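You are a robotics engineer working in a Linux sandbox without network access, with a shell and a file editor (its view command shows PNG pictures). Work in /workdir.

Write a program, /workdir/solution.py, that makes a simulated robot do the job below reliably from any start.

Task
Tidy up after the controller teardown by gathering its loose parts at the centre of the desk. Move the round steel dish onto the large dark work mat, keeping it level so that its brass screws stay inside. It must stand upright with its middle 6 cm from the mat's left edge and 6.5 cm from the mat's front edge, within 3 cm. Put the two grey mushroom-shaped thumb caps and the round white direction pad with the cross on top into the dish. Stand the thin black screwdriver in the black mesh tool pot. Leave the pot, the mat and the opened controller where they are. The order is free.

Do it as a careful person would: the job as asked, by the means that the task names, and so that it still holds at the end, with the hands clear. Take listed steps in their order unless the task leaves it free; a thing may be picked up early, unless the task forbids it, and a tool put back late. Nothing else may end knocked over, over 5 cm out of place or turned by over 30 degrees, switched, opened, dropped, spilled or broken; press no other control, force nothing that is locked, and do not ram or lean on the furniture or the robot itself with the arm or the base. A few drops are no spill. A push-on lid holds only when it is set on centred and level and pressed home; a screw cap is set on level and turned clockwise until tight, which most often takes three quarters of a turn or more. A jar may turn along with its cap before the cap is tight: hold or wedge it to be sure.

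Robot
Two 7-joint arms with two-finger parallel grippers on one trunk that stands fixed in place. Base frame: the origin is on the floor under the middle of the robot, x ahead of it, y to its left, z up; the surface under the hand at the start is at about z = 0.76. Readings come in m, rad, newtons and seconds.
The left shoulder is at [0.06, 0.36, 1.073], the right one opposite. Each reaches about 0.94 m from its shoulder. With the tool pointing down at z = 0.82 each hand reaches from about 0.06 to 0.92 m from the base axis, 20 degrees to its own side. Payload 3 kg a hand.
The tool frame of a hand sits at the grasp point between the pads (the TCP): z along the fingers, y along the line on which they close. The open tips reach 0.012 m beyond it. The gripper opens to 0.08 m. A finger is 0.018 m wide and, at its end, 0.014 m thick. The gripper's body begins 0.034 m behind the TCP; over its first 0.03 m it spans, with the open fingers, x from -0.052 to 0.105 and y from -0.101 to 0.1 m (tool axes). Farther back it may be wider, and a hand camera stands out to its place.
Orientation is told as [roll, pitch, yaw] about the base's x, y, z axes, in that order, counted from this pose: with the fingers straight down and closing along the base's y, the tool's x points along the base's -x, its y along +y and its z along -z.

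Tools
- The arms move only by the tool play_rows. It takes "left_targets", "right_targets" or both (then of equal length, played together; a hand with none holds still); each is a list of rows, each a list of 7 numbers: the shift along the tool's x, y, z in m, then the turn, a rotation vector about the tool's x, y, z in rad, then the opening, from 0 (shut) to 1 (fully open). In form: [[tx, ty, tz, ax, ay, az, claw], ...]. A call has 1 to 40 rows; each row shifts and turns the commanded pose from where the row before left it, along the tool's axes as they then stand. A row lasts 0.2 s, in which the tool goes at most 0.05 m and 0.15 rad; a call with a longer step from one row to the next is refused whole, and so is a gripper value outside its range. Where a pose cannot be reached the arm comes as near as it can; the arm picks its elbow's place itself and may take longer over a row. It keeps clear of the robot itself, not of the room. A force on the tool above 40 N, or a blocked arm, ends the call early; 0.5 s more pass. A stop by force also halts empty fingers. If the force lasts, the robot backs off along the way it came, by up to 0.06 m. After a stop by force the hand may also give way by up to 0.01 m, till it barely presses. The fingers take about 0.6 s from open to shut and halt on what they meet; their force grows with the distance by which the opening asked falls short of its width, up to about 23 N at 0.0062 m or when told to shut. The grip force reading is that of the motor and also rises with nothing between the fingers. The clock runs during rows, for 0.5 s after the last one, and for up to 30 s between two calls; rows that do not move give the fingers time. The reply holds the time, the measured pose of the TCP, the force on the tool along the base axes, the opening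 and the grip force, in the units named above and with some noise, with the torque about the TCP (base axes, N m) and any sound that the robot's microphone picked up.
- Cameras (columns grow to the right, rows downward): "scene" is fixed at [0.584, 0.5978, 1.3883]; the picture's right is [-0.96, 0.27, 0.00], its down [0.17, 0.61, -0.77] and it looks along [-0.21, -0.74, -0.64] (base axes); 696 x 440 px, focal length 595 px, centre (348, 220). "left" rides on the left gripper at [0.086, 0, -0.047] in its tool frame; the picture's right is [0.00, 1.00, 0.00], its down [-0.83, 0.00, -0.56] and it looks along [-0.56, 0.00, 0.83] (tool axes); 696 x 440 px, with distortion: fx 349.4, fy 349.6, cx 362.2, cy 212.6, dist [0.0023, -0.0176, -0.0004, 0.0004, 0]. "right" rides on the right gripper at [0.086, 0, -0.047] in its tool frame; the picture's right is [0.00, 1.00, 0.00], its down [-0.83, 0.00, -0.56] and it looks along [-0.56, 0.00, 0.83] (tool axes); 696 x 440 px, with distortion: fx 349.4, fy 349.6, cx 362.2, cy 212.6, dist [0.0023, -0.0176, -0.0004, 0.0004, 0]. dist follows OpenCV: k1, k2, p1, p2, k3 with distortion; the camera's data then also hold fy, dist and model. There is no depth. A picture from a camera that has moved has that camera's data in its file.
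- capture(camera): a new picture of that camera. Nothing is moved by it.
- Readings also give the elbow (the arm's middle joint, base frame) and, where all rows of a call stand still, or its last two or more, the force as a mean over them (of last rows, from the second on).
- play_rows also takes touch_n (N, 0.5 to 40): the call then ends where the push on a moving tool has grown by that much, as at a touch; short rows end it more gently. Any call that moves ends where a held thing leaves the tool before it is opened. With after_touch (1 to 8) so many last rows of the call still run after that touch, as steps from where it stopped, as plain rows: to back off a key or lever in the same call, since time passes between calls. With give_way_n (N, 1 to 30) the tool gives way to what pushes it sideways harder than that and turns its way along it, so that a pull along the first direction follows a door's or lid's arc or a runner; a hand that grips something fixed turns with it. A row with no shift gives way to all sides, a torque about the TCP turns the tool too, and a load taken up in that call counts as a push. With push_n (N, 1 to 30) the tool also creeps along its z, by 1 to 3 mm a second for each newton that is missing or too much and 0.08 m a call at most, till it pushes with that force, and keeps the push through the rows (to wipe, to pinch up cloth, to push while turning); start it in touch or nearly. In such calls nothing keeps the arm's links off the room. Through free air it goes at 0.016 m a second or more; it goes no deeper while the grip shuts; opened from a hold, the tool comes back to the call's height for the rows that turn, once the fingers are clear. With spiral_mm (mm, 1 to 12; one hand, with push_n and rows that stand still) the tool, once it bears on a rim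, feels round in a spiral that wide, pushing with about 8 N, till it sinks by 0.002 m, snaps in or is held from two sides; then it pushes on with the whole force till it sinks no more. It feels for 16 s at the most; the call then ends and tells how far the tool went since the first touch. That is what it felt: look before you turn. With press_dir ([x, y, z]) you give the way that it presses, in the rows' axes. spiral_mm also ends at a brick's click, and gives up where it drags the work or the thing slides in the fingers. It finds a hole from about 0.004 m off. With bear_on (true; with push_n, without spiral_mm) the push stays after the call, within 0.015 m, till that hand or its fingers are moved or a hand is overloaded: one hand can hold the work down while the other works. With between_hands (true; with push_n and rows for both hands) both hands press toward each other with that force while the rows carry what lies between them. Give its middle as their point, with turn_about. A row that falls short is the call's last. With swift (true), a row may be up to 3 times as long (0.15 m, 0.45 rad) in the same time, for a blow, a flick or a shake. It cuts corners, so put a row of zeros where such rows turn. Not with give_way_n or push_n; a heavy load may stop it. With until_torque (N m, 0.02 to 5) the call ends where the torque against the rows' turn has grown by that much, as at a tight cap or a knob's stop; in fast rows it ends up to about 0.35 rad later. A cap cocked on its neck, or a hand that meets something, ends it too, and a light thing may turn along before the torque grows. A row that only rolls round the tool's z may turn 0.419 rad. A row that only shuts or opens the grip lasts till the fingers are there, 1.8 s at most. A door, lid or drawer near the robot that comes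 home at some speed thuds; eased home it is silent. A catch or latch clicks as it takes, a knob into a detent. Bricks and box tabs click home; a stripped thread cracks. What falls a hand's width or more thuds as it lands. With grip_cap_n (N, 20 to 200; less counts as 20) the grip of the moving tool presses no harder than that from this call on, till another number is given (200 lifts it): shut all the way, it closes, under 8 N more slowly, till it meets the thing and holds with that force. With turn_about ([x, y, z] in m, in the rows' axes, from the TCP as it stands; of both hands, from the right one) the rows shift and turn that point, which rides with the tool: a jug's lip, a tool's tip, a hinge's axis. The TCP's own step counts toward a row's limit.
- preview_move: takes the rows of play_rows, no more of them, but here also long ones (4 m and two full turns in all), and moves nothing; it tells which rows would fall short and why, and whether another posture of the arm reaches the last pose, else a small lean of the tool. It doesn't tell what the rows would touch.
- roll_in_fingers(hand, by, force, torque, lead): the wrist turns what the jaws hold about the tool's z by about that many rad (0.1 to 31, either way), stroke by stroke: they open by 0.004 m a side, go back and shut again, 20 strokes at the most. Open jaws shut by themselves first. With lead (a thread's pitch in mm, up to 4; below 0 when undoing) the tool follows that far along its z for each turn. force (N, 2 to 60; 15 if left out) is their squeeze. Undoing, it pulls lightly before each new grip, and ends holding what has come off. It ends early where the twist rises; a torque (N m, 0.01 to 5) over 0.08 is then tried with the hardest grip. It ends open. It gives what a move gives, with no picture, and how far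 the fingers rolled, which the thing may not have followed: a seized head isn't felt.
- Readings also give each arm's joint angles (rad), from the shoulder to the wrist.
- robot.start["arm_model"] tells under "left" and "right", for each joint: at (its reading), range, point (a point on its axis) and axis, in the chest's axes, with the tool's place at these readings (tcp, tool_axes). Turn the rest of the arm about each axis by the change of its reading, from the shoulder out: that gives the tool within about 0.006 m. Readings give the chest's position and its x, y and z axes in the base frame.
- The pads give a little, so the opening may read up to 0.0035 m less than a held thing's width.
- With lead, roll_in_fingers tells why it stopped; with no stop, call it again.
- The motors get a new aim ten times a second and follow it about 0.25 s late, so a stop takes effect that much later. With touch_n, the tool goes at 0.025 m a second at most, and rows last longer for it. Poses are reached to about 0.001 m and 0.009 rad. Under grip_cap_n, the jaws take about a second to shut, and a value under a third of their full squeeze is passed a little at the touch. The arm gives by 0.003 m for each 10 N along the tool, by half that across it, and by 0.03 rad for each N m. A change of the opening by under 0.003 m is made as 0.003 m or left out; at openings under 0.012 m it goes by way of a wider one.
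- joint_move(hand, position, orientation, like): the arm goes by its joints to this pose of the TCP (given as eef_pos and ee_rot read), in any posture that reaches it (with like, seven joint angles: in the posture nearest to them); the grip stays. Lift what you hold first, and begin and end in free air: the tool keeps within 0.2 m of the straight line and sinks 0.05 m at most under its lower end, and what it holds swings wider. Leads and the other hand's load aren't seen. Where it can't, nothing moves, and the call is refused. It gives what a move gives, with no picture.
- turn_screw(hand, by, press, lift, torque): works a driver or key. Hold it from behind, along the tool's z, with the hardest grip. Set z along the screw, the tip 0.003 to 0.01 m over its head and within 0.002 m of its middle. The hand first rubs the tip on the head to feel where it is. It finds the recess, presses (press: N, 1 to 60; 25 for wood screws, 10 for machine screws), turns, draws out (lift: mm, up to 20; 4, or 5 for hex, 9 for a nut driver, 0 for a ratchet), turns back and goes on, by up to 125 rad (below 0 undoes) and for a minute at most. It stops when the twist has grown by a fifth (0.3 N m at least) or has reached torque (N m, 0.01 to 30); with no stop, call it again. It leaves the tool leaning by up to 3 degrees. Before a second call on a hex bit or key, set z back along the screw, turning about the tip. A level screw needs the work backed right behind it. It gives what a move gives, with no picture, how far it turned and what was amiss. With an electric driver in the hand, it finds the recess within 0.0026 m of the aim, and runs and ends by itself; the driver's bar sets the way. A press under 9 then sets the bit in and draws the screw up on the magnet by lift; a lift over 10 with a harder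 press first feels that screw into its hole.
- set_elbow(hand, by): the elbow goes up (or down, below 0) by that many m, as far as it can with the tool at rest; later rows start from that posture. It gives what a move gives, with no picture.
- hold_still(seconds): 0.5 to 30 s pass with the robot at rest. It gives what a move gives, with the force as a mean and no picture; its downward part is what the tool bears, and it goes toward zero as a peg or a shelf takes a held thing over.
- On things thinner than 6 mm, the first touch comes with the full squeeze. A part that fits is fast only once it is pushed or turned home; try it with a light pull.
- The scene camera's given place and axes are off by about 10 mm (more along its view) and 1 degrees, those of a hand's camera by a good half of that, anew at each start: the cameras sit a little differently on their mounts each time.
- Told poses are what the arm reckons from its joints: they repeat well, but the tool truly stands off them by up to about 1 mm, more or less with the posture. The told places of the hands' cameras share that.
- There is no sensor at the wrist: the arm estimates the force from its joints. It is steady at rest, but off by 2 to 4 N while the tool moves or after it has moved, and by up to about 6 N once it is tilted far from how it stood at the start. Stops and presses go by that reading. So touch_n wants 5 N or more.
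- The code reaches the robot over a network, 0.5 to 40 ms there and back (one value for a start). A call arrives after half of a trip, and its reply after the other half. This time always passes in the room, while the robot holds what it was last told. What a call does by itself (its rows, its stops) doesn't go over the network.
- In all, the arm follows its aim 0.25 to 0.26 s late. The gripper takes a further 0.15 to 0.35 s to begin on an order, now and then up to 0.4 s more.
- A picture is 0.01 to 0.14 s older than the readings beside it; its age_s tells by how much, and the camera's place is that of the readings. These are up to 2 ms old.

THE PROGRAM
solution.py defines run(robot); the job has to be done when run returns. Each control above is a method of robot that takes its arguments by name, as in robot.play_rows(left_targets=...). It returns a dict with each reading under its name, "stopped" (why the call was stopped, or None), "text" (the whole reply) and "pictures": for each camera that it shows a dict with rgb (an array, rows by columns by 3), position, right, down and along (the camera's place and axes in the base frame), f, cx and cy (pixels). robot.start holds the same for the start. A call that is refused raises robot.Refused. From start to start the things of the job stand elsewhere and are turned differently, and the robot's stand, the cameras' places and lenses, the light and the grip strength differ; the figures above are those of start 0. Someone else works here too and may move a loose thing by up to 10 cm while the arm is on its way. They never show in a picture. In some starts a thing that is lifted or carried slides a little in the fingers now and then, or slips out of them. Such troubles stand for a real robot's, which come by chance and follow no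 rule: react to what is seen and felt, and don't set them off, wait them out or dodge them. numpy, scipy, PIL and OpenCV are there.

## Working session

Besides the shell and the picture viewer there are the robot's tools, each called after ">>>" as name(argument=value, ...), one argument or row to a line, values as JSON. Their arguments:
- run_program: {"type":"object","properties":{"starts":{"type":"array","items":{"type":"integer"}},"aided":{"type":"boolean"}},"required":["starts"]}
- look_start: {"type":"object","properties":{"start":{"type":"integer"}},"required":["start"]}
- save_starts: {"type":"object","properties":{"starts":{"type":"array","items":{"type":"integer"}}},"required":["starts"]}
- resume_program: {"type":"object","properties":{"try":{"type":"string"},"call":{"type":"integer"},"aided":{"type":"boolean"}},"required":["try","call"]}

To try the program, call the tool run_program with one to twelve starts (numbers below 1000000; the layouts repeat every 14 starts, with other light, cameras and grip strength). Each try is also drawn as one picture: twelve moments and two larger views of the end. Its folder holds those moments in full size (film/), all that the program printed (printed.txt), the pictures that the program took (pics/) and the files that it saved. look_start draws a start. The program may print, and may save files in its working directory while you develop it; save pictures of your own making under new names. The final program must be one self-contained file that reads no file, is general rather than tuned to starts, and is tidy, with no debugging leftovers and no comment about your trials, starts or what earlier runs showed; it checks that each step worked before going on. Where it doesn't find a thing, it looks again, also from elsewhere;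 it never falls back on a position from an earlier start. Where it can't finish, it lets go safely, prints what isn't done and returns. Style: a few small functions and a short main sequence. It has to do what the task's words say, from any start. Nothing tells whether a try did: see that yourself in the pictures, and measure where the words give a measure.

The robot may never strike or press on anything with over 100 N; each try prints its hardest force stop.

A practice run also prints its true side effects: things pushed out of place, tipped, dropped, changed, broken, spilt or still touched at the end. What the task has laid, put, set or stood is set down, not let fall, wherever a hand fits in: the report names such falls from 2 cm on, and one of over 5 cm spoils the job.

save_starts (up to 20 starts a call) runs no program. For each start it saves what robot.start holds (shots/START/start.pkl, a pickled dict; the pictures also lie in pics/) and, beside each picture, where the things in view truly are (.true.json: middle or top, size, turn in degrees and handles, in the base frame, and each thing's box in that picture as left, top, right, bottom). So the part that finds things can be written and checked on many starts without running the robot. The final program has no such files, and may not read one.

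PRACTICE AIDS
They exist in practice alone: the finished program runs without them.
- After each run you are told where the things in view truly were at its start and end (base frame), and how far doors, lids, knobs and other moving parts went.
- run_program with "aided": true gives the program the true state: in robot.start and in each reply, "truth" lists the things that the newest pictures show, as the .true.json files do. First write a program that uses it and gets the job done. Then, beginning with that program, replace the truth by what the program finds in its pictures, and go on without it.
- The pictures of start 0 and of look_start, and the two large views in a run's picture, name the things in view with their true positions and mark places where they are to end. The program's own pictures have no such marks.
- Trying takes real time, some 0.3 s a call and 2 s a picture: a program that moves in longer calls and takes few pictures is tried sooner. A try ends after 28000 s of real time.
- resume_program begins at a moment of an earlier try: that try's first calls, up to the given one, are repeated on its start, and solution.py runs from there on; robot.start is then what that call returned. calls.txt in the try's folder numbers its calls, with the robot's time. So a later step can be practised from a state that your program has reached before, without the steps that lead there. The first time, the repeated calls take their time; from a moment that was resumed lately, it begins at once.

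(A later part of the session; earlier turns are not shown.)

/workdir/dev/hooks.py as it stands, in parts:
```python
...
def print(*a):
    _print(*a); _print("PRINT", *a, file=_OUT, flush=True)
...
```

>>> run_program(
  starts=[48,49,50,55,51,52,53,54],
  aided=true,
)

```text
start 48: the program ran to its end; ended at 274 s after 155 calls; force stops 0; side effects: none; picture: runs/022_start48/film.png
truly, at the start (base frame, m): screw dish middle [0.59, 0.333, 0.772], turned 88.0 degrees; black work mat top [0.743, 0.04, 0.763], turned -90.0 degrees; black precision screwdriver middle [0.747, -0.137, 0.769], turned 161.0 degrees; tool pot middle [0.612, -0.392, 0.809], turned -155.0 degrees; white direction pad middle [0.461, -0.103, 0.764], turned -129.0 degrees; used thumb cap middle [0.629, 0.102, 0.77], turned 45.0 degrees; used thumb cap middle [0.634, -0.081, 0.77], turned 129.0 degrees; repair card middle [0.71, 0.38, 0.76], turned -86.0 degrees; red battery lead middle [0.814, -0.088, 0.794]; grey-faced rumble motor middle [0.789, -0.082, 0.772], turned -86.0 degrees
truly, at the end (base frame, m): screw dish middle [0.743, 0.041, 0.775], turned 90.0 degrees; black work mat top [0.74, 0.042, 0.763], turned -92.0 degrees; black precision screwdriver middle [0.613, -0.424, 0.83], turned 119.0 degrees; tool pot middle [0.612, -0.397, 0.809], turned -153.0 degrees; white direction pad middle [0.733, 0.029, 0.783], turned -76.0 degrees; used thumb cap middle [0.756, 0.018, 0.787], turned -3.0 degrees; used thumb cap middle [0.75, 0.051, 0.787], turned -1.0 degrees
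truly, parts that move: soldering temperature dial turns from 0 (shut) to 250 (open) degrees: 130 at the start, 130 to 130 on the way, 130 at the end; soldering station switch slides from 0 (shut) to 10 (open) mm: 0 at the start, 0 to 0 on the way, 0 at the end; inner thumbstick turns from 0 (shut) to 22 (open) degrees: 0 at the start, 0 to 0 on the way, 0 at the end; right trigger turns from 0 (shut) to 18 (open) degrees: -0 at the start, -0 to -0 on the way, -0 at the end; parts scale tare button slides from 0 (shut) to 2 (open) mm: -0 at the start, -0 to -0 on the way, -0 at the end; outer thumbstick turns from 0 (shut) to 22 (open) degrees: 0 at the start, 0 to 0 on the way, 0 at the end; right bumper button slides from 0 (shut) to 1 (open) mm: -0 at the start, -0 to -0 on the way, -0 at the end; right paddle microswitch button slides from 0 (shut) to 1 (open) mm: -0 at the start, -0 to -0 on the way, -0 at the end
Trouble in putting the parts in the dish: injected: the held thing left the tool
Trouble in standing the screwdriver in the pot: injected: the held thing left the tool

start 49: the program ran to its end; ended at 330 s after 191 calls; force stops 0; side effects: none; picture: runs/022_start49/film.png
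truly, at the start (base frame, m): screw dish middle [0.498, 0.287, 0.772], turned 41.0 degrees; black work mat top [0.643, 0.04, 0.763], turned -90.0 degrees; black precision screwdriver middle [0.647, -0.137, 0.769], turned 161.0 degrees; tool pot middle [0.391, -0.256, 0.809], turned 68.0 degrees; white direction pad middle [0.36, 0.032, 0.764], turned -31.0 degrees; used thumb cap middle [0.544, 0.065, 0.77], turned -151.0 degrees; used thumb cap middle [0.431, -0.041, 0.77], turned 112.0 degrees; right motor lead middle [0.701, -0.096, 0.792]; foam swab middle [0.662, -0.275, 0.763], turned -8.0 degrees; red battery lead middle [0.714, -0.088, 0.794]; right trigger middle [0.763, -0.127, 0.8], turned to -0.0 degrees (shut 0.0, open 18.0); grey-faced rumble motor middle [0.689, -0.082, 0.772], turned -86.0 degrees; green thumbstick board middle [0.64, -0.395, 0.772], turned -85.0 degrees; silicone heat mat middle [0.638, -0.388, 0.761], turned -88.0 degrees; opened game controller middle [0.741, -0.071, 0.792], turned -107.0 degrees; pouch battery middle [0.697, -0.055, 0.773], turned -62.0 degrees
truly, at the end (base frame, m): screw dish middle [0.644, 0.041, 0.775], turned 47.0 degrees; black work mat top [0.643, 0.04, 0.763], turned -90.0 degrees; black precision screwdriver middle [0.402, -0.278, 0.829], turned 120.0 degrees; tool pot middle [0.391, -0.256, 0.809], turned 68.0 degrees; white direction pad middle [0.659, 0.056, 0.781], turned 10.0 degrees; used thumb cap middle [0.65, 0.032, 0.787], turned 157.0 degrees; used thumb cap middle [0.625, 0.043, 0.787], turned 163.0 degrees; repair card middle [0.61, 0.38, 0.76], turned -86.0 degrees; green thumbstick board middle [0.64, -0.395, 0.772], turned -85.0 degrees; silicone heat mat middle [0.638, -0.388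, 0.761], turned -88.0 degrees; soldering iron cord middle [0.621, -0.518, 0.766]; soldering iron middle [0.655, -0.58, 0.798], turned 90.0 degrees
truly, parts that move: right trigger turns from 0 (shut) to 18 (open) degrees: -0 at the start, -0 to -0 on the way, -0 at the end; parts scale tare button slides from 0 (shut) to 2 (open) mm: -0 at the start, -0 to -0 on the way, -0 at the end; soldering station switch slides from 0 (shut) to 10 (open) mm: 0 at the start, 0 to 0 on the way, 0 at the end; soldering temperature dial turns from 0 (shut) to 250 (open) degrees: 130 at the start, 130 to 130 on the way, 130 at the end; inner thumbstick turns from 0 (shut) to 22 (open) degrees: 0 at the start, 0 to 0 on the way, 0 at the end; left trigger turns from 0 (shut) to 18 (open) degrees: -0 at the start, -0 to -0 on the way, -0 at the end; outer thumbstick turns from 0 (shut) to 22 (open) degrees: 0 at the start, 0 to 0 on the way, 0 at the end; right bumper button slides from 0 (shut) to 1 (open) mm: -0 at the start, -0 to -0 on the way, -0 at the end
Trouble in putting the parts in the dish: injected: the held thing left the tool
Trouble in standing the screwdriver in the pot: injected: the held thing left the tool
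Trouble in moving the dish onto the mat: stopped in row 20 (left hand): the held thing left the tool; the commanded pose is now the measured one

start 50: the program ran to its end; ended at 281 s after 167 calls; force stops 0; side effects: none; picture: runs/022_start50/film.png
truly, at the start (base frame, m): screw dish middle [0.706, 0.148, 0.772], turned -165.0 degrees; black work mat top [0.693, -0.01, 0.763], turned -90.0 degrees; black precision screwdriver middle [0.697, -0.187, 0.769], turned 161.0 degrees; tool pot middle [0.525, -0.357, 0.809], turned -22.0 degrees; white direction pad middle [0.549, 0.023, 0.764], turned 152.0 degrees; used thumb cap middle [0.36, 0.242, 0.77], turned 92.0 degrees; used thumb cap middle [0.395, -0.159, 0.77], turned -89.0 degrees; right motor lead middle [0.751, -0.146, 0.792]; repair card middle [0.66, 0.33, 0.76], turned -86.0 degrees; red battery lead middle [0.764, -0.138, 0.794]; grey-faced rumble motor middle [0.739, -0.132, 0.772], turned -86.0 degrees; right trigger middle [0.813, -0.177, 0.8], turned to -0.0 degrees (shut 0.0, open 18.0); pouch battery middle [0.747, -0.105, 0.773], turned -62.0 degrees; left motor lead middle [0.771, -0.084, 0.789]; opened game controller middle [0.791, -0.122, 0.792], turned -107.0 degrees; white cell pack middle [0.771, 0.252, 0.765], turned -87.0 degrees
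truly, at the end (base frame, m): screw dish middle [0.693, -0.01, 0.775], turned -163.0 degrees; black work mat top [0.693, -0.01, 0.763], turned -90.0 degrees; black precision screwdriver middle [0.527, -0.383, 0.829], turned 129.0 degrees; tool pot middle [0.525, -0.358, 0.809], turned -23.0 degrees; white direction pad middle [0.702, -0.028, 0.783], turned 101.0 degrees; used thumb cap middle [0.706, 0.0, 0.787], turned -95.0 degrees; used thumb cap middle [0.673, -0.011, 0.787], turned -30.0 degrees; repair card middle [0.66, 0.33, 0.76], turned -86.0 degrees; green thumbstick board middle [0.69, -0.445, 0.772], turned -85.0 degrees
truly, parts that move: right trigger turns from 0 (shut) to 18 (open) degrees: -0 at the start, -0 to -0 on the way, -0 at the end; parts scale tare button slides from 0 (shut) to 2 (open) mm: -0 at the start, -0 to -0 on the way, -0 at the end; soldering temperature dial turns from 0 (shut) to 250 (open) degrees: 130 at the start, 130 to 130 on the way, 130 at the end; soldering station switch slides from 0 (shut) to 10 (open) mm: 0 at the start, 0 to 0 on the way, 0 at the end; inner thumbstick turns from 0 (shut) to 22 (open) degrees: 0 at the start, 0 to 0 on the way, 0 at the end; right bumper button slides from 0 (shut) to 1 (open) mm: -0 at the start, -0 to -0 on the way, -0 at the end; charge key slides from 0 (shut) to 2 (open) mm: -0 at the start, -0 to -0 on the way, -0 at the end; right paddle microswitch button slides from 0 (shut) to 1 (open) mm: -0 at the start, -0 to -0 on the way, -0 at the end
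Trouble in putting the parts in the dish: injected: the held thing left the tool
Trouble in standing the screwdriver in the pot: injected: the held thing left the tool

start 55: the program ran to its end; ended at 385 s after 228 calls; force stops 0; side effects: thumb cap was dropped, not set down; picture: runs/022_start55/film.png
truly, at the start (base frame, m): screw dish middle [0.673, 0.214, 0.772], turned -79.0 degrees; black work mat top [0.743, -0.01, 0.763], turned -90.0 degrees; black precision screwdriver middle [0.747, -0.187, 0.769], turned 161.0 degrees; tool pot middle [0.546, -0.117, 0.809], turned 55.0 degrees; white direction pad middle [0.515, 0.054, 0.764], turned -107.0 degrees; used thumb cap middle [0.622, 0.0, 0.77], turned 146.0 degrees; used thumb cap middle [0.439, -0.145, 0.77], turned 26.0 degrees; repair card middle [0.71, 0.33, 0.76], turned -86.0 degrees; red battery lead middle [0.814, -0.138, 0.794]; grey-faced rumble motor middle [0.789, -0.132, 0.772], turned -86.0 degrees; pouch battery middle [0.797, -0.105, 0.773], turned -62.0 degrees; silver-faced rumble motor middle [0.811, -0.082, 0.772], turned -94.0 degrees; opened game controller middle [0.841, -0.122, 0.792], turned -107.0 degrees; work mat middle [0.803, -0.103, 0.761], turned -90.0 degrees; right trigger middle [0.863, -0.177, 0.8], turned to -0.0 degrees (shut 0.0, open 18.0)
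truly, at the end (base frame, m): screw dish middle [0.744, -0.009, 0.775], turned -77.0 degrees; black work mat top [0.743, -0.01, 0.763], turned -90.0 degrees; black precision screwdriver middle [0.475, -0.053, 0.819], turned 17.0 degrees; tool pot middle [0.482, -0.05, 0.809], turned 53.0 degrees; white direction pad middle [0.761, -0.03, 0.781], turned -150.0 degrees; used thumb cap middle [0.652, 0.096, 0.77], turned -150.0 degrees; used thumb cap middle [0.722, -0.018, 0.787], turned 81.0 degrees
truly, parts that move: right trigger turns from 0 (shut) to 18 (open) degrees: -0 at the start, -0 to -0 on the way, -0 at the end; soldering temperature dial turns from 0 (shut) to 250 (open) degrees: 130 at the start, 130 to 130 on the way, 130 at the end; inner thumbstick turns from 0 (shut) to 22 (open) degrees: 0 at the start, 0 to 0 on the way, 0 at the end; right bumper button slides from 0 (shut) to 1 (open) mm: -0 at the start, -0 to -0 on the way, -0 at the end; parts scale tare button slides from 0 (shut) to 2 (open) mm: -0 at the start, -0 to -0 on the way, -0 at the end; right paddle microswitch button slides from 0 (shut) to 1 (open) mm: -0 at the start, -0 to -0 on the way, -0 at the end; left trigger turns from 0 (shut) to 18 (open) degrees: -0 at the start, -0 to -0 on the way, -0 at the end
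Trouble in putting the parts in the dish: injected: the held thing left the tool
Trouble in putting the parts in the dish: it is nowhere to be seen
Trouble in putting the parts in the dish: it is nowhere to be seen
Trouble in putting the parts in the dish: it is nowhere to be seen
Trouble in putting the parts in the dish: it is nowhere to be seen
Not done: putting the parts in the dish
Trouble in standing the screwdriver in the pot: injected: the held thing left the tool

start 51: the program ran to its end; ended at 340 s after 207 calls; force stops 0; side effects: thumb cap was dropped, not set down; picture: runs/022_start51/film.png
truly, at the start (base frame, m): screw dish middle [0.524, 0.196, 0.772], turned -178.0 degrees; black work mat top [0.693, -0.01, 0.763], turned -90.0 degrees; black precision screwdriver middle [0.697, -0.187, 0.769], turned 161.0 degrees; tool pot middle [0.543, -0.345, 0.809], turned 44.0 degrees; white direction pad middle [0.375, -0.151, 0.764], turned 127.0 degrees; used thumb cap middle [0.371, -0.025, 0.77], turned -161.0 degrees; used thumb cap middle [0.512, -0.032, 0.77], turned -72.0 degrees; repair card middle [0.66, 0.33, 0.76], turned -86.0 degrees; white cell pack middle [0.771, 0.252, 0.765], turned -87.0 degrees; open ink pad middle [0.765, 0.365, 0.765], turned -90.0 degrees; blue cell pack middle [0.813, 0.256, 0.765], turned -95.0 degrees; foam swab middle [0.712, -0.325, 0.763], turned -8.0 degrees; green thumbstick board middle [0.69, -0.445, 0.772], turned -85.0 degrees; silicone heat mat middle [0.688, -0.438, 0.761], turned -88.0 degrees; right motor lead middle [0.751, -0.146, 0.792]; blue pry tool middle [0.791, 0.02, 0.764], turned -83.0 degrees
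truly, at the end (base frame, m): screw dish middle [0.692, -0.008, 0.775], turned 179.0 degrees; black work mat top [0.693, -0.01, 0.763], turned -90.0 degrees; black precision screwdriver middle [0.546, -0.371, 0.829], turned 124.0 degrees; tool pot middle [0.543, -0.345, 0.809], turned 44.0 degrees; white direction pad middle [0.674, -0.002, 0.783], turned 171.0 degrees; used thumb cap middle [0.697, -0.024, 0.787], turned 162.0 degrees; used thumb cap middle [0.791, 0.303, 0.77], turned 45.0 degrees; repair card middle [0.66, 0.33, 0.76], turned -86.0 degrees
truly, parts that move: inner thumbstick turns from 0 (shut) to 22 (open) degrees: 0 at the start, 0 to 0 on the way, 0 at the end; soldering temperature dial turns from 0 (shut) to 250 (open) degrees: 130 at the start, 130 to 130 on the way, 130 at the end; soldering station switch slides from 0 (shut) to 10 (open) mm: 0 at the start, 0 to 0 on the way, 0 at the end; right trigger turns from 0 (shut) to 18 (open) degrees: -0 at the start, -0 to -0 on the way, -0 at the end; parts scale tare button slides from 0 (shut) to 2 (open) mm: -0 at the start, -0 to -0 on the way, -0 at the end; left trigger turns from 0 (shut) to 18 (open) degrees: -0 at the start, -0 to -0 on the way, -0 at the end; right bumper button slides from 0 (shut) to 1 (open) mm: -0 at the start, -0 to -0 on the way, -0 at the end; middle middle spares cabinet drawer slides from 0 (shut) to 125 (open) mm: 0 at the start, 0 to 0 on the way, 0 at the end
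Trouble in putting the parts in the dish: injected: the held thing left the tool
Trouble in putting the parts in the dish: the part is not in the dish
Trouble in putting the parts in the dish: it is nowhere to be seen
Trouble in putting the parts in the dish: it is nowhere to be seen
Trouble in putting the parts in the dish: it is nowhere to be seen
Not done: putting the parts in the dish
Trouble in standing the screwdriver in the pot: injected: the held thing left the tool

start 52: the program ran to its end; ended at 326 s after 202 calls; force stops 0; side effects: none; picture: runs/022_start52/film.png
truly, at the start (base frame, m): screw dish middle [0.601, 0.216, 0.772], turned -55.0 degrees; black work mat top [0.693, -0.01, 0.763], turned -90.0 degrees; black precision screwdriver middle [0.697, -0.187, 0.769], turned 161.0 degrees; tool pot middle [0.528, -0.356, 0.809], turned 153.0 degrees; white direction pad middle [0.391, 0.205, 0.764], turned 116.0 degrees; used thumb cap middle [0.435, 0.253, 0.77], turned -124.0 degrees; used thumb cap middle [0.533, -0.008, 0.77], turned -20.0 degrees; repair card middle [0.66, 0.33, 0.76], turned -86.0 degrees; white cell pack middle [0.771, 0.252, 0.765], turned -87.0 degrees; open ink pad middle [0.765, 0.365, 0.765], turned -90.0 degrees; blue cell pack middle [0.813, 0.256, 0.765], turned -95.0 degrees; rubber stamp middle [0.85, 0.37, 0.799], turned -90.0 degrees; parts scale tare button middle [0.704, 0.515, 0.779], slid to -0.0 (shut 0.0, open 0.002); right motor lead middle [0.751, -0.146, 0.792]
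truly, at the end (base frame, m): screw dish middle [0.692, -0.008, 0.775], turned -56.0 degrees; black work mat top [0.693, -0.01, 0.763], turned -90.0 degrees; black precision screwdriver middle [0.53, -0.384, 0.829], turned 122.0 degrees; tool pot middle [0.528, -0.358, 0.809], turned 154.0 degrees; white direction pad middle [0.671, -0.005, 0.783], turned 129.0 degrees; used thumb cap middle [0.7, -0.025, 0.787], turned 168.0 degrees; used thumb cap middle [0.702, 0.0, 0.788], turned -8.0 degrees; repair card middle [0.66, 0.33, 0.76], turned -86.0 degrees; green thumbstick board middle [0.69, -0.445, 0.772], turned -85.0 degrees
truly, parts that move: parts scale tare button slides from 0 (shut) to 2 (open) mm: -0 at the start, -0 to -0 on the way, -0 at the end; inner thumbstick turns from 0 (shut) to 22 (open) degrees: 0 at the start, 0 to 0 on the way, 0 at the end; soldering temperature dial turns from 0 (shut) to 250 (open) degrees: 130 at the start, 130 to 130 on the way, 130 at the end; soldering station switch slides from 0 (shut) to 10 (open) mm: 0 at the start, 0 to 0 on the way, 0 at the end; right trigger turns from 0 (shut) to 18 (open) degrees: -0 at the start, -0 to -0 on the way, -0 at the end; left trigger turns from 0 (shut) to 18 (open) degrees: -0 at the start, -0 to -0 on the way, -0 at the end; left bumper button slides from 0 (shut) to 1 (open) mm: -0 at the start, -0 to -0 on the way, -0 at the end; middle middle spares cabinet drawer slides from 0 (shut) to 125 (open) mm: 0 at the start, 0 to 0 on the way, 0 at the end
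Trouble in putting the parts in the dish: injected: the held thing left the tool
Trouble in putting the parts in the dish: it is nowhere to be seen
Trouble in putting the parts in the dish: it is nowhere to be seen
Trouble in putting the parts in the dish: it is nowhere to be seen
Trouble in putting the parts in the dish: it is nowhere to be seen
Not done: putting the parts in the dish
Trouble in standing the screwdriver in the pot: injected: the held thing left the tool

start 53: the program ran to its end; ended at 310 s after 179 calls; force stops 0; side effects: none; picture: runs/022_start53/film.png
truly, at the start (base frame, m): screw dish middle [0.525, 0.331, 0.772], turned -94.0 degrees; black work mat top [0.693, -0.01, 0.763], turned -90.0 degrees; black precision screwdriver middle [0.697, -0.187, 0.769], turned 161.0 degrees; tool pot middle [0.508, -0.391, 0.809], turned 170.0 degrees; white direction pad middle [0.452, -0.097, 0.764], turned 130.0 degrees; used thumb cap middle [0.361, -0.036, 0.77], turned 108.0 degrees; used thumb cap middle [0.447, -0.173, 0.77], turned 54.0 degrees; foam swab middle [0.712, -0.325, 0.763], turned -8.0 degrees; green thumbstick board middle [0.69, -0.445, 0.772], turned -85.0 degrees; silicone heat mat middle [0.688, -0.438, 0.761], turned -88.0 degrees; red battery lead middle [0.764, -0.138, 0.794]; grey-faced rumble motor middle [0.739, -0.132, 0.772], turned -86.0 degrees; right trigger middle [0.813, -0.177, 0.8], turned to -0.0 degrees (shut 0.0, open 18.0); wire clip middle [0.814, -0.25, 0.764], turned -90.0 degrees; soldering station switch middle [0.815, -0.515, 0.833], slid to 0.0 (shut 0.0, open 0.01); pouch battery middle [0.747, -0.105, 0.773], turned -62.0 degrees
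truly, at the end (base frame, m): screw dish middle [0.694, -0.009, 0.775], turned -92.0 degrees; black work mat top [0.693, -0.01, 0.763], turned -90.0 degrees; black precision screwdriver middle [0.509, -0.419, 0.829], turned -59.0 degrees; tool pot middle [0.508, -0.394, 0.809], turned 171.0 degrees; white direction pad middle [0.698, -0.022, 0.781], turned 92.0 degrees; used thumb cap middle [0.708, 0.006, 0.787], turned -177.0 degrees; used thumb cap middle [0.674, -0.009, 0.787], turned 107.0 degrees; repair card middle [0.66, 0.33, 0.76], turned -86.0 degrees
truly, parts that move: right trigger turns from 0 (shut) to 18 (open) degrees: -0 at the start, -0 to -0 on the way, -0 at the end; soldering station switch slides from 0 (shut) to 10 (open) mm: 0 at the start, 0 to 0 on the way, 0 at the end; inner thumbstick turns from 0 (shut) to 22 (open) degrees: 0 at the start, 0 to 0 on the way, 0 at the end; soldering temperature dial turns from 0 (shut) to 250 (open) degrees: 130 at the start, 130 to 130 on the way, 130 at the end; parts scale tare button slides from 0 (shut) to 2 (open) mm: -0 at the start, -0 to -0 on the way, -0 at the end; right bumper button slides from 0 (shut) to 1 (open) mm: -0 at the start, -0 to -0 on the way, -0 at the end; right paddle microswitch button slides from 0 (shut) to 1 (open) mm: -0 at the start, -0 to -0 on the way, -0 at the end
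Trouble in putting the parts in the dish: injected: the held thing left the tool
Trouble in standing the screwdriver in the pot: injected: the held thing left the tool

start 54: the program ran to its end; ended at 294 s after 167 calls; force stops 0; side effects: none; picture: runs/022_start54/film.png
truly, at the start (base frame, m): screw dish middle [0.582, 0.298, 0.772], turned 87.0 degrees; black work mat top [0.743, 0.09, 0.763], turned -90.0 degrees; black precision screwdriver middle [0.747, -0.087, 0.769], turned 161.0 degrees; tool pot middle [0.452, -0.313, 0.809], turned 151.0 degrees; white direction pad middle [0.646, -0.037, 0.764], turned 51.0 degrees; used thumb cap middle [0.643, 0.089, 0.77], turned 32.0 degrees; used thumb cap middle [0.449, 0.073, 0.77], turned 156.0 degrees; repair card middle [0.71, 0.43, 0.76], turned -86.0 degrees
truly, at the end (base frame, m): screw dish middle [0.743, 0.092, 0.775], turned 90.0 degrees; black work mat top [0.74, 0.091, 0.763], turned -92.0 degrees; black precision screwdriver middle [0.457, -0.338, 0.829], turned 142.0 degrees; tool pot middle [0.452, -0.315, 0.809], turned 151.0 degrees; white direction pad middle [0.724, 0.095, 0.783], turned 90.0 degrees; used thumb cap middle [0.76, 0.108, 0.787], turned 98.0 degrees; used thumb cap middle [0.752, 0.079, 0.787], turned 115.0 degrees
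truly, parts that move: soldering temperature dial turns from 0 (shut) to 250 (open) degrees: 130 at the start, 130 to 130 on the way, 130 at the end; soldering station switch slides from 0 (shut) to 10 (open) mm: 0 at the start, 0 to 0 on the way, 0 at the end; inner thumbstick turns from 0 (shut) to 22 (open) degrees: 0 at the start, 0 to 0 on the way, 0 at the end; right trigger turns from 0 (shut) to 18 (open) degrees: -0 at the start, -0 to -0 on the way, -0 at the end; parts scale tare button slides from 0 (shut) to 2 (open) mm: -0 at the start, -0 to -0 on the way, -0 at the end; outer thumbstick turns from 0 (shut) to 22 (open) degrees: 0 at the start, 0 to 0 on the way, 0 at the end; left trigger turns from 0 (shut) to 18 (open) degrees: -0 at the start, -0 to -0 on the way, -0 at the end; right bumper button slides from 0 (shut) to 1 (open) mm: -0 at the start, -0 to -0 on the way, -0 at the end
Trouble in putting the parts in the dish: injected: the held thing left the tool
Trouble in standing the screwdriver in the pot: injected: the held thing left the tool
```

```bash
cd /workdir && for s in 55 51 52; do echo == $s; grep -A4 "FAULT gather" runs/022_start$s/out.txt | cut -c1-170; done; echo; echo == 51; grep -B22 "not in the dish" runs/022_start51/out.txt | cut -c1-190; echo == 52; grep parts_in_dish runs/022_start52/out.txt | tail -3; echo == 55 driver; grep -A75 "FAULT stand" runs/022_start55/out.txt | grep -v capture | cut -c1-180 | head -60
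```

```text
== 55
PRINT FAULT gather_parts/drop_off_part/close_in/approach [0.6547, 0.1046, 0.8298]
37 68.6 l gather_parts/drop_off_part/close_in/approach [0.655 0.104 0.83 ] [  0.   0. -33.] w 0.0 F [ 0. -1.  2.] q567 [-0.5  0.7  0.1] injected: the held thing left the 
        T cap0 [0.665, 0.157, 0.771] yaw -151.0 tilt 97 in tool [0.02  0.05  0.059]
PRINT Trouble in putting the parts in the dish: injected: the held thing left the tool
38 69.5 l recover/grip [0.655 0.104 0.83 ] [  0.   0. -33.] w 0.0 F [ 0. -1.  2.] q567 [-0.5  0.7  0.1]  
== 51
PRINT FAULT gather_parts/drop_off_part/close_in/approach [0.5301, 0.1432, 0.8322]
37 67.0 l gather_parts/drop_off_part/close_in/approach [0.53  0.143 0.832] [  0.  -0. -64.] w 0.0 F [ 2. -1. -1.] q567 [-0.4  0.5 -0.4] injected: the held thing left the 
        T cap1 [0.546, 0.103, 0.77] yaw 95.0 tilt 98 in tool [-0.043 -0.004  0.062]
PRINT Trouble in putting the parts in the dish: injected: the held thing left the tool
38 68.0 l recover/grip [0.53  0.143 0.832] [  0.  -0. -64.] w 0.0 F [ 2. -1. -1.] q567 [-0.4  0.5 -0.4]  
== 52
PRINT FAULT gather_parts/drop_off_part/close_in/approach [0.6108, 0.2057, 0.8315]
70 113.3 l gather_parts/drop_off_part/close_in/approach [0.611 0.206 0.831] [ 0. -0. 29.] w 0.0 F [0. 2. 1.] q567 [-0.4  0.6  1. ] injected: the held thing left the tool 
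        T cap1 [0.612, 0.222, 0.785] yaw -9.0 tilt 100 in tool [-0.009  0.013  0.046]
PRINT Trouble in putting the parts in the dish: injected: the held thing left the tool
71 114.2 l recover/grip [0.611 0.206 0.831] [ 0. -0. 29.] w 0.0 F [0. 2. 1.] q567 [-0.4  0.6  1. ]  

== 51
84 capture 26 gather_parts/pick_part/close_in
      find_parts [array([0.556, 0.095])] score [] err [array([ 9.9, -7.9])]
85 143.0 l gather_parts/pick_part [0.551 0.1   0.783] [  0.  -0. -43.] w 0.0421 F [ 2.  1. -2.] q567 [ 0.9  0.6 -0.9]  
86 144.9 l gather_parts/pick_part/take/grip [0.551 0.1   0.783] [  0.   0. -43.] w 0.0218 F [ 1. -1. -0.] q567 [ 0.9  0.7 -0.8]  
        T cap1 [0.543, 0.105, 0.771] yaw 74.0 tilt 98 in tool [ 0.009 -0.002  0.012]
87 148.0 l gather_parts/drop_off_part/close_in/approach [0.546 0.211 0.832] [ 0.  0. 34.] w 0.0218 F [ 1.  0. -3.] q567 [1.  0.8 0.2]  
        T cap1 [0.54, 0.205, 0.82] yaw 152.0 tilt 98 in tool [ 0.008 -0.001  0.012]
88 capture 27 gather_parts/drop_off_part/close_in
      find_dish [array([0.525, 0.195])] score [0.69 0.08 0.08 0.08] err [ 0.5 -0.9]
89 148.8 l gather_parts/drop_off_part [0.541 0.206 0.829] [ 0.  0. 35.] w 0.0218 F [ 2.  2. -0.] q567 [1.  0.8 0.2]  
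        T cap1 [0.535, 0.2, 0.818] yaw 153.0 tilt 98 in tool [ 0.008 -0.001  0.011]
90 150.6 l gather_parts/drop_off_part [0.542 0.206 0.801] [ 0.  0. 35.] w 0.0218 F [ 3. -0. -1.] q567 [1.1 0.7 0.2]  
        T cap1 [0.536, 0.2, 0.789] yaw 152.0 tilt 98 in tool [ 0.008 -0.002  0.012]
91 151.9 l gather_parts/drop_off_part/release/grip [0.542 0.206 0.801] [ 0.  0. 35.] w 0.0337 F [ 3. -0. -0.] q567 [1.1 0.7 0.2]  
        T cap1 [0.533, 0.205, 0.789] yaw 148.0 tilt 96 in tool [0.008 0.004 0.012]
92 153.7 l gather_parts/drop_off_part/release [0.541 0.206 0.871] [ 0.  0. 35.] w 0.0337 F [ 2. -0. -1.] q567 [0.9 0.8 0.3]  
        T cap1 [0.532, 0.205, 0.859] yaw 148.0 tilt 96 in tool [0.008 0.004 0.012]
93 156.4 l gather_parts/look_into_dish/seek/look_at/travel [0.528 0.195 0.959] [0. 8. 0.] w 0.0337 F [-0. -2. -1.] q567 [ 0.6  1.1 -0.1]  
        T cap1 [0.518, 0.199, 0.949] yaw 95.0 tilt 88 in tool [0.008 0.004 0.012]
94 capture 28 gather_parts/look_into_dish/seek/look_at
      find_dish [array([0.525, 0.195])] score [0.69 0.15 0.14 0.12] err [ 1.4 -1. ]
      parts_in_dish [array([0.505, 0.197]), array([0.532, 0.176])] score [0.48 0.48 0.21 0.19] err 
PRINT Trouble in putting the parts in the dish: the part is not in the dish
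== 52
      parts_in_dish [array([0.579, 0.216]), array([0.61 , 0.197])] score [0.48 0.46 0.33] err 
      parts_in_dish [array([0.58 , 0.217]), array([0.61 , 0.198])] score [0.48 0.46 0.34] err 
      parts_in_dish [array([0.58 , 0.216]), array([0.611, 0.198])] score [0.48 0.46 0.34] err 
== 55 driver
PRINT FAULT stand_driver/close_in/approach/travel [0.5746, -0.2243, 0.9401]
158 249.2 r stand_driver/close_in/approach/travel [ 0.575 -0.224  0.94 ] [  -0.   30. -101.] w 0.0 F [-1.  2. -2.] q567 [0.8 0.7 1.3] injected: the held thing left the tool 
        T driver [0.584, -0.174, 0.766] yaw 169.0 tilt 90 in tool [-0.044  0.     0.176]
PRINT Trouble in standing the screwdriver in the pot: injected: the held thing left the tool
159 250.1 r recover/grip [ 0.575 -0.224  0.94 ] [  -0.   30. -101.] w 0.0 F [-1.  2. -2.] q567 [0.8 0.7 1.3]  
160 250.8 r recover [ 0.575 -0.224  0.94 ] [  -0.   30. -101.] w 0.0 F [-1.  2. -2.] q567 [0.8 0.7 1.3]  
161 255.9 r recover/park/travel [ 0.381 -0.4    1.091] [-0. -0.  0.] w 0.0 F [-0.  1. -0.] q567 [-0.1  1.2 -0. ]  
162 259.4 r stand_driver/seek/look_at/travel [ 0.543 -0.118  0.959] [-0.  7.  0.] w 0.0 F [-4.  0.  0.] q567 [0.  0.9 0.4]  
      find_pot [array([ 0.546, -0.117])] score [0.65 0.16 0.14 0.13] err [ 0.1 -0.4]
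164 261.8 r stand_driver/pick_driver/seek/look_at/travel [ 0.704 -0.187  0.955] [ 0. -5. -0.] w 0.0 F [-1.  0. -2.] q567 [-0.1  0.8  0.3]  
      find_driver [] score [0.51 0.39 0.34 0.32] err 
166 264.0 r stand_driver/pick_driver/seek/look_at/travel [ 0.7   -0.178  0.955] [ 0. -6.  0.] w 0.0 F [-1.  1. -1.] q567 [-0.1  0.8  0.4]  
      find_driver [] score [0.46 0.35 0.34 0.32] err 
168 267.9 r stand_driver/pick_driver/seek/look_at/travel [ 0.442 -0.299  1.016] [ 0. 16. -0.] w 0.0 F [-2.  0.  1.] q567 [0.  1.2 0.1]  
      find_driver [] score [0.42 0.31 0.22 0.22] err 
170 270.7 r stand_driver/pick_driver/seek/look_at/travel [ 0.535 -0.3    1.016] [-0.  6.  0.] w 0.0 F [-1.  0.  0.] q567 [0.  1.  0.1]  
      find_driver [array([ 0.585, -0.174, 80.   ])] score [0.72 0.29 0.23 0.22] err [ 1.4 -0.2]
172 273.5 r stand_driver/pick_driver/seek/look_at/travel [ 0.571 -0.174  0.958] [-0.  3. -0.] w 0.0 F [-1.  0. -1.] q567 [-0.   0.9  0.4]  
      find_driver [array([ 0.585, -0.173, 80.   ])] score [0.68 0.32 0.28 0.27] err [0.7 0.6]
175 278.9 r stand_driver/pick_driver/close_in/approach/travel [ 0.58  -0.207  0.872] [  0. -30.  80.] w 0.04 F [ 0.  2. -2.] q567 [ 0.9  0.5 -2. ]  
        T pot [0.51, -0.079, 0.809] yaw 53.0 tilt 0 in tool [-0.068  0.091  0.112]
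        T pot [0.507, -0.076, 0.809] yaw 53.0 tilt 0 in tool [-0.07   0.094  0.113]
      find_driver [array([ 0.587, -0.167, 80.   ]), array([  0.759,   0.035, 184.   ])] score [0.7  0.55 0.27 0.27] err [3.4 7.1]
177 280.7 r stand_driver/pick_driver [ 0.576 -0.221  0.801] [  0. -30.  80.] w 0.04 F [-1.  1. -1.] q567 [ 1.   0.4 -2.2]  
        T pot [0.479, -0.046, 0.809] yaw 52.0 tilt 0 in tool [-0.139  0.125  0.071]
178 282.2 r stand_driver/pick_driver [ 0.576 -0.222  0.776] [  0. -30.  80.] w 0.0399 F [-1.  2. -0.] q567 [ 1.1  0.4 -2.2]  
179 283.9 r stand_driver/pick_driver/take/grip [ 0.576 -0.222  0.776] [  0. -30.  80.] w 0.0115 F [-0.  1. -2.] q567 [ 1.1  0.4 -2.2]  
180 292.7 r stand_driver/lay_driver_down/travel [0.484 0.099 0.799] [  0. -30. -57.] w 0.0115 F [-3.  2.  0.] q567 [0.9 1.2 1.5]  
        T driver [0.51, 0.057, 0.79] yaw 35.0 tilt 90 in tool [-0.038 -0.001  0.033]
181 294.2 r stand_driver/lay_driver_down [0.484 0.101 0.776] [  0. -30. -58.] w 0.0115 F [-2.  2.  0.] q567 [0.9 1.1 1.5]  
        T driver [0.509, 0.059, 0.766] yaw 31.0 tilt 90 in tool [-0.038 -0.001  0.033]
182 295.6 r stand_driver/lay_driver_down/release/grip [0.484 0.101 0.776] [  0. -30. -58.] w 0.0405 F [-2.  2.  0.] q567 [0.9 1.1 1.5]  
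183 297.3 r stand_driver/lay_driver_down/release [0.469 0.123 0.838] [  0. -30. -58.] w 0.0405 F [-3.  2. -2.] q567 [0.9 1.2 1.5]  
184 301.7 r stand_driver/pick_driver/seek/look_at/travel [0.498 0.1   0.959] [-0. 12. -0.] w 0.0405 F [-3.  1.  0.] q567 [0.9 1.4 0.3]  
      find_driver [array([  0.511,   0.058, 304.   ])] score [0.8  0.36 0.23 0.19] err [ 1.4 -2. ]
186 304.0 r stand_driver/pick_driver/seek/look_at/travel [0.517 0.058 0.96 ] [ 0.  9. -0.] w 0.0405 F [-2. -0.  0.] q567 [0.9 1.4 0.2]  
      find_driver [array([  0.512,   0.057, 304.   ])] score [0.78 0.31 0.3  0.29] err [ 1.6 -3.3]
189 310.5 r stand_driver/pick_driver/close_in/approach/travel [0.476 0.111 0.872] [  0.  30. 125.] w 0.0405 F [-2.  1. -0.] q567 [ 0.2  1.  -1.4]  
      find_driver [array([  0.512,   0.06 , 304.   ]), array([  0.458,  -0.064, 212.   ])] score [0.79 0.4  0.29 0.24] err [ 2.5 -0.5]
191 312.0 r stand_driver/pick_driver [0.485 0.097 0.8  ] [  0.  30. 124.] w 0.0405 F [-3.  2.  0.] q567 [ 0.3  0.9 -1.4]  
192 313.6 r stand_driver/pick_driver [0.484 0.098 0.776] [  0.  30. 124.] w 0.0405 F [-3.  2. -0.] q567 [ 0.3  0.9 -1.3]  
193 315.1 r stand_driver/pick_driver/take/grip [0.484 0.098 0.776] [  0.  30. 124.] w 0.0115 F [-3.  2. -0.] q567 [ 0.3  0.9 -1.3]  
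194 322.6 r stand_driver/close_in/approach/travel [ 0.574 -0.164  0.93 ] [  1.  30. -58.] w 0.0114 F [ 0. -0. -1.] q567 [1.2 1.6 0.5]  
        T driver [0.55, -0.125, 0.916] yaw 62.0 tilt 86 in tool [0.033 0.    0.035]
      find_pot [array([ 0.48 , -0.047])] score [0.26 0.22 0.15 0.15] err [ 1.3 -1.5]
196 326.2 r stand_driver/close_in/seek/look_at/travel [ 0.543 -0.118  0.96 ] [-0.  7.  0.] w 0.0114 F [-1. -0. -1.] q567 [ 0.9  1.3 -0.2]  
        T driver [0.507, -0.118, 0.927] yaw 165.0 tilt 61 in tool [0.032 0.    0.036]
      find_pot [array([ 0.481, -0.047])] score [0.5  0.21 0.19 0.18] err [ 1.7 -0.9]
198 327.9 r stand_driver/close_in/seek/look_at/travel [ 0.495 -0.047  0.959] [ 0. 12. -0.] w 0.0114 F [-2. -2. -0.] q567 [ 0.9  1.4 -0. ]  
        T driver [0.457, -0.047, 0.93] yaw 163.0 tilt 66 in tool [0.032 0.    0.036]
      find_pot [array([ 0.478, -0.046])] score [0.42 0.22 0.16 0.15] err [-1.2 -0.4]
200 331.1 r stand_driver/close_in/approach/travel [ 0.515 -0.087  0.93 ] [  0.  30. -48.] w 0.0114 F [-2.  0. -0.] q567 [1.2 1.5 0.5]  
        T driver [0.484, -0.054, 0.912] yaw 92.0 tilt 82 in tool [ 0.03  -0.001  0.038]
      find_pot [array([ 0.481, -0.044])] score [0.42 0.18 0.15 0.15] err [2.1 1.7]
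202 334.5 r stand_driver [ 0.472 -0.039  0.996] [  1. -60. -49.] w 0.0114 F [-4.  2.  0.] q567 [0.6 1.  1.3]  
        T driver [0.485, -0.054, 0.951] yaw 124.0 tilt 12 in tool [ 0.029 -0.     0.04 ]
203 336.4 r stand_driver [ 0.493 -0.064  0.904] [ -1. -49. -47.] w 0.0114 F [-3.  4. -1.] q567 [0.6 0.8 1.3]  
        T driver [0.499, -0.072, 0.856] yaw 125.0 tilt 1 in tool [ 0.03  -0.001  0.039]
        T pot [0.481, -0.049, 0.809] yaw 53.0 tilt 0 in tool [0.084 0.002 0.048]
204 339.1 r stand_driver [ 0.494 -0.065  0.878] [  0. -49. -48.] w 0.0114 F [-2.  3.  0.] q567 [0.6 0.7 1.3] stopped in row 11 (right hand): the force on the tool changed by as muc
```

```bash
cd /workdir && python3 - <<'E'
import glob,re,numpy as np
for f in sorted(glob.glob('runs/0*/out.txt')):
    if f<'runs/009': continue
    ctx='';pos={};n=0;t=0;prev=None;cur=None;fault=-99
    for line in open(f):
        if 'FAULT' in line: fault=t
        m=re.match(r'(\d+) ([\d.]+) ([lr]) (\S+) (\[.*?\]) .* w ([\d.]+) F',line)
        if m: prev=cur; n,t,ctx,w=m[1],float(m[2]),m[4],float(m[6]); cur=(t,m[5])
        m=re.match(r'\s+T (\w+) (\[.*?\]) yaw (\S+) tilt (\S+) in tool (.*)',line)
        if m and m[5]!='None':
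            k,c,tt=m[1],np.array(eval(m[2])),np.array(m[5].strip('[] ').split(),float)
            if np.linalg.norm(tt)>0.05 and t-fault>8 and not(k in('dish','pad','cap0','cap1') and 'move_dish' in ctx) and not (k=='driver' and 'pick' not in ctx) and not (k=='pot' and ctx in('stand_driver','stand_driver/release/grip','stand_driver/release')):
                print(f.split('/')[1],n,prev,cur,ctx[-32:],k,c,m[3],m[4])
E
```

```text
009_start21 54 (87.4, '[0.357 0.033 0.84 ]') (90.7, '[0.358 0.032 0.773]') gather_part/pick_part pad [0.357 0.112 0.764] -30.0 0
009_start25 44 (73.8, '[ 0.45  -0.098  0.841]') (76.9, '[ 0.451 -0.097  0.773]') gather_part/pick_part pad [ 0.521 -0.149  0.764] 129.0 0
011_start28 29 (45.9, '[ 0.475 -0.139  0.959]') (49.1, '[ 0.452 -0.137  0.84 ]') ck_part/close_in/approach/travel cap1 [ 0.483 -0.129  0.77 ] 63.0 0
011_start28 31 (49.1, '[ 0.452 -0.137  0.84 ]') (52.2, '[ 0.473 -0.136  0.958]') art/close_in/seek/look_at/travel cap1 [ 0.528 -0.12   0.77 ] 62.0 0
011_start30 47 (72.6, '[ 0.609 -0.01   0.775]') (74.9, '[ 0.609 -0.009  0.774]') gather_parts/pick_part/take/grip driver [ 0.697 -0.094  0.769] 162.0 90
011_start34 71 (113.0, '[ 0.461 -0.104  0.774]') (116.9, '[0.578 0.259 0.822]') /drop_off_part/close_in/approach pad [0.569 0.212 0.764] -99.0 180
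017_start44 35 (52.6, '[0.497 0.197 0.841]') (56.2, '[0.496 0.196 0.783]') gather_parts/pick_part pad [0.429 0.131 0.764] -62.0 0
018_start46 58 (91.4, '[0.438 0.251 0.957]') (93.8, '[0.406 0.25  0.84 ]') ck_part/close_in/approach/travel pad [0.41  0.258 0.764] 34.0 0
018_start46 60 (93.8, '[0.406 0.25  0.84 ]') (96.7, '[0.406 0.249 0.782]') gather_parts/pick_part pad [0.419 0.308 0.764] 34.0 0
018_start47 31 (53.5, '[0.431 0.302 0.958]') (55.8, '[0.4   0.305 0.84 ]') ck_part/close_in/approach/travel cap0 [0.402 0.298 0.77 ] -1.0 0
018_start47 33 (55.8, '[0.4   0.305 0.84 ]') (58.7, '[0.398 0.304 0.783]') gather_parts/pick_part cap0 [0.419 0.231 0.77 ] 2.0 0
018_start48 204 (325.6, '[0.705 0.123 0.798]') (334.1, '[0.581 0.368 0.796]') recover dish [0.6   0.32  0.774] 96.0 3
018_start48 204 (325.6, '[0.705 0.123 0.798]') (334.1, '[0.581 0.368 0.796]') recover pad [0.58  0.317 0.782] -75.0 8
018_start48 204 (325.6, '[0.705 0.123 0.798]') (334.1, '[0.581 0.368 0.796]') recover cap0 [0.609 0.303 0.785] -14.0 3
018_start48 205 (334.1, '[0.581 0.368 0.796]') (337.6, '[0.574 0.381 0.791]') recover dish [0.593 0.332 0.774] 96.0 3
018_start48 205 (334.1, '[0.581 0.368 0.796]') (337.6, '[0.574 0.381 0.791]') recover pad [0.573 0.33  0.781] -74.0 6
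018_start48 205 (334.1, '[0.581 0.368 0.796]') (337.6, '[0.574 0.381 0.791]') recover cap0 [0.601 0.316 0.787] -13.0 3
018_start48 206 (337.6, '[0.574 0.381 0.791]') (339.6, '[0.574 0.381 0.792]') recover/release/grip dish [0.593 0.332 0.772] 96.0 0
018_start48 206 (337.6, '[0.574 0.381 0.791]') (339.6, '[0.574 0.381 0.792]') recover/release/grip cap0 [0.602 0.315 0.784] -13.0 0
018_start55 35 (60.3, '[ 0.622 -0.001  0.84 ]') (63.1, '[0.624 0.001 0.782]') gather_parts/pick_part cap0 [0.624 0.079 0.77 ] 138.0 0
018_start55 139 (224.1, '[ 0.439 -0.146  0.783]') (232.2, '[0.693 0.229 0.889]') /drop_off_part/close_in/approach cap1 [0.703 0.214 0.784] 33.0 98
022_start50 85 (138.0, '[0.583 0.138 0.959]') (140.4, '[0.601 0.141 0.839]') ck_part/close_in/approach/travel cap0 [0.525 0.125 0.77 ] -147.0 180
022_start50 85 (138.0, '[0.583 0.138 0.959]') (140.4, '[0.601 0.141 0.839]') ck_part/close_in/approach/travel cap0 [0.519 0.124 0.77 ] -146.0 180
022_start50 87 (140.4, '[0.601 0.141 0.839]') (142.6, '[0.583 0.14  0.959]') art/close_in/seek/look_at/travel cap0 [0.511 0.122 0.77 ] -145.0 180
022_start51 108 (172.4, '[0.662 0.507 0.955]') (176.1, '[ 0.625 -0.001  1.006]') ts/pick_part/seek/look_at/travel cap1 [0.79  0.306 0.772] 44.0 166
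022_start51 108 (172.4, '[0.662 0.507 0.955]') (176.1, '[ 0.625 -0.001  1.006]') ts/pick_part/seek/look_at/travel cap1 [0.792 0.304 0.77 ] 45.0 178
022_start54 85 (139.4, '[0.61  0.112 0.957]') (142.4, '[0.638 0.114 0.841]') ck_part/close_in/approach/travel cap0 [0.618 0.159 0.77 ] 22.0 0
022_start55 175 (273.5, '[ 0.571 -0.174  0.958]') (278.9, '[ 0.58  -0.207  0.872]') _driver/close_in/approach/travel pot [ 0.51  -0.079  0.809] 53.0 0
022_start55 175 (273.5, '[ 0.571 -0.174  0.958]') (278.9, '[ 0.58  -0.207  0.872]') _driver/close_in/approach/travel pot [ 0.507 -0.076  0.809] 53.0 0
022_start55 177 (278.9, '[ 0.58  -0.207  0.872]') (280.7, '[ 0.576 -0.221  0.801]') stand_driver/pick_driver pot [ 0.479 -0.046  0.809] 52.0 0
```

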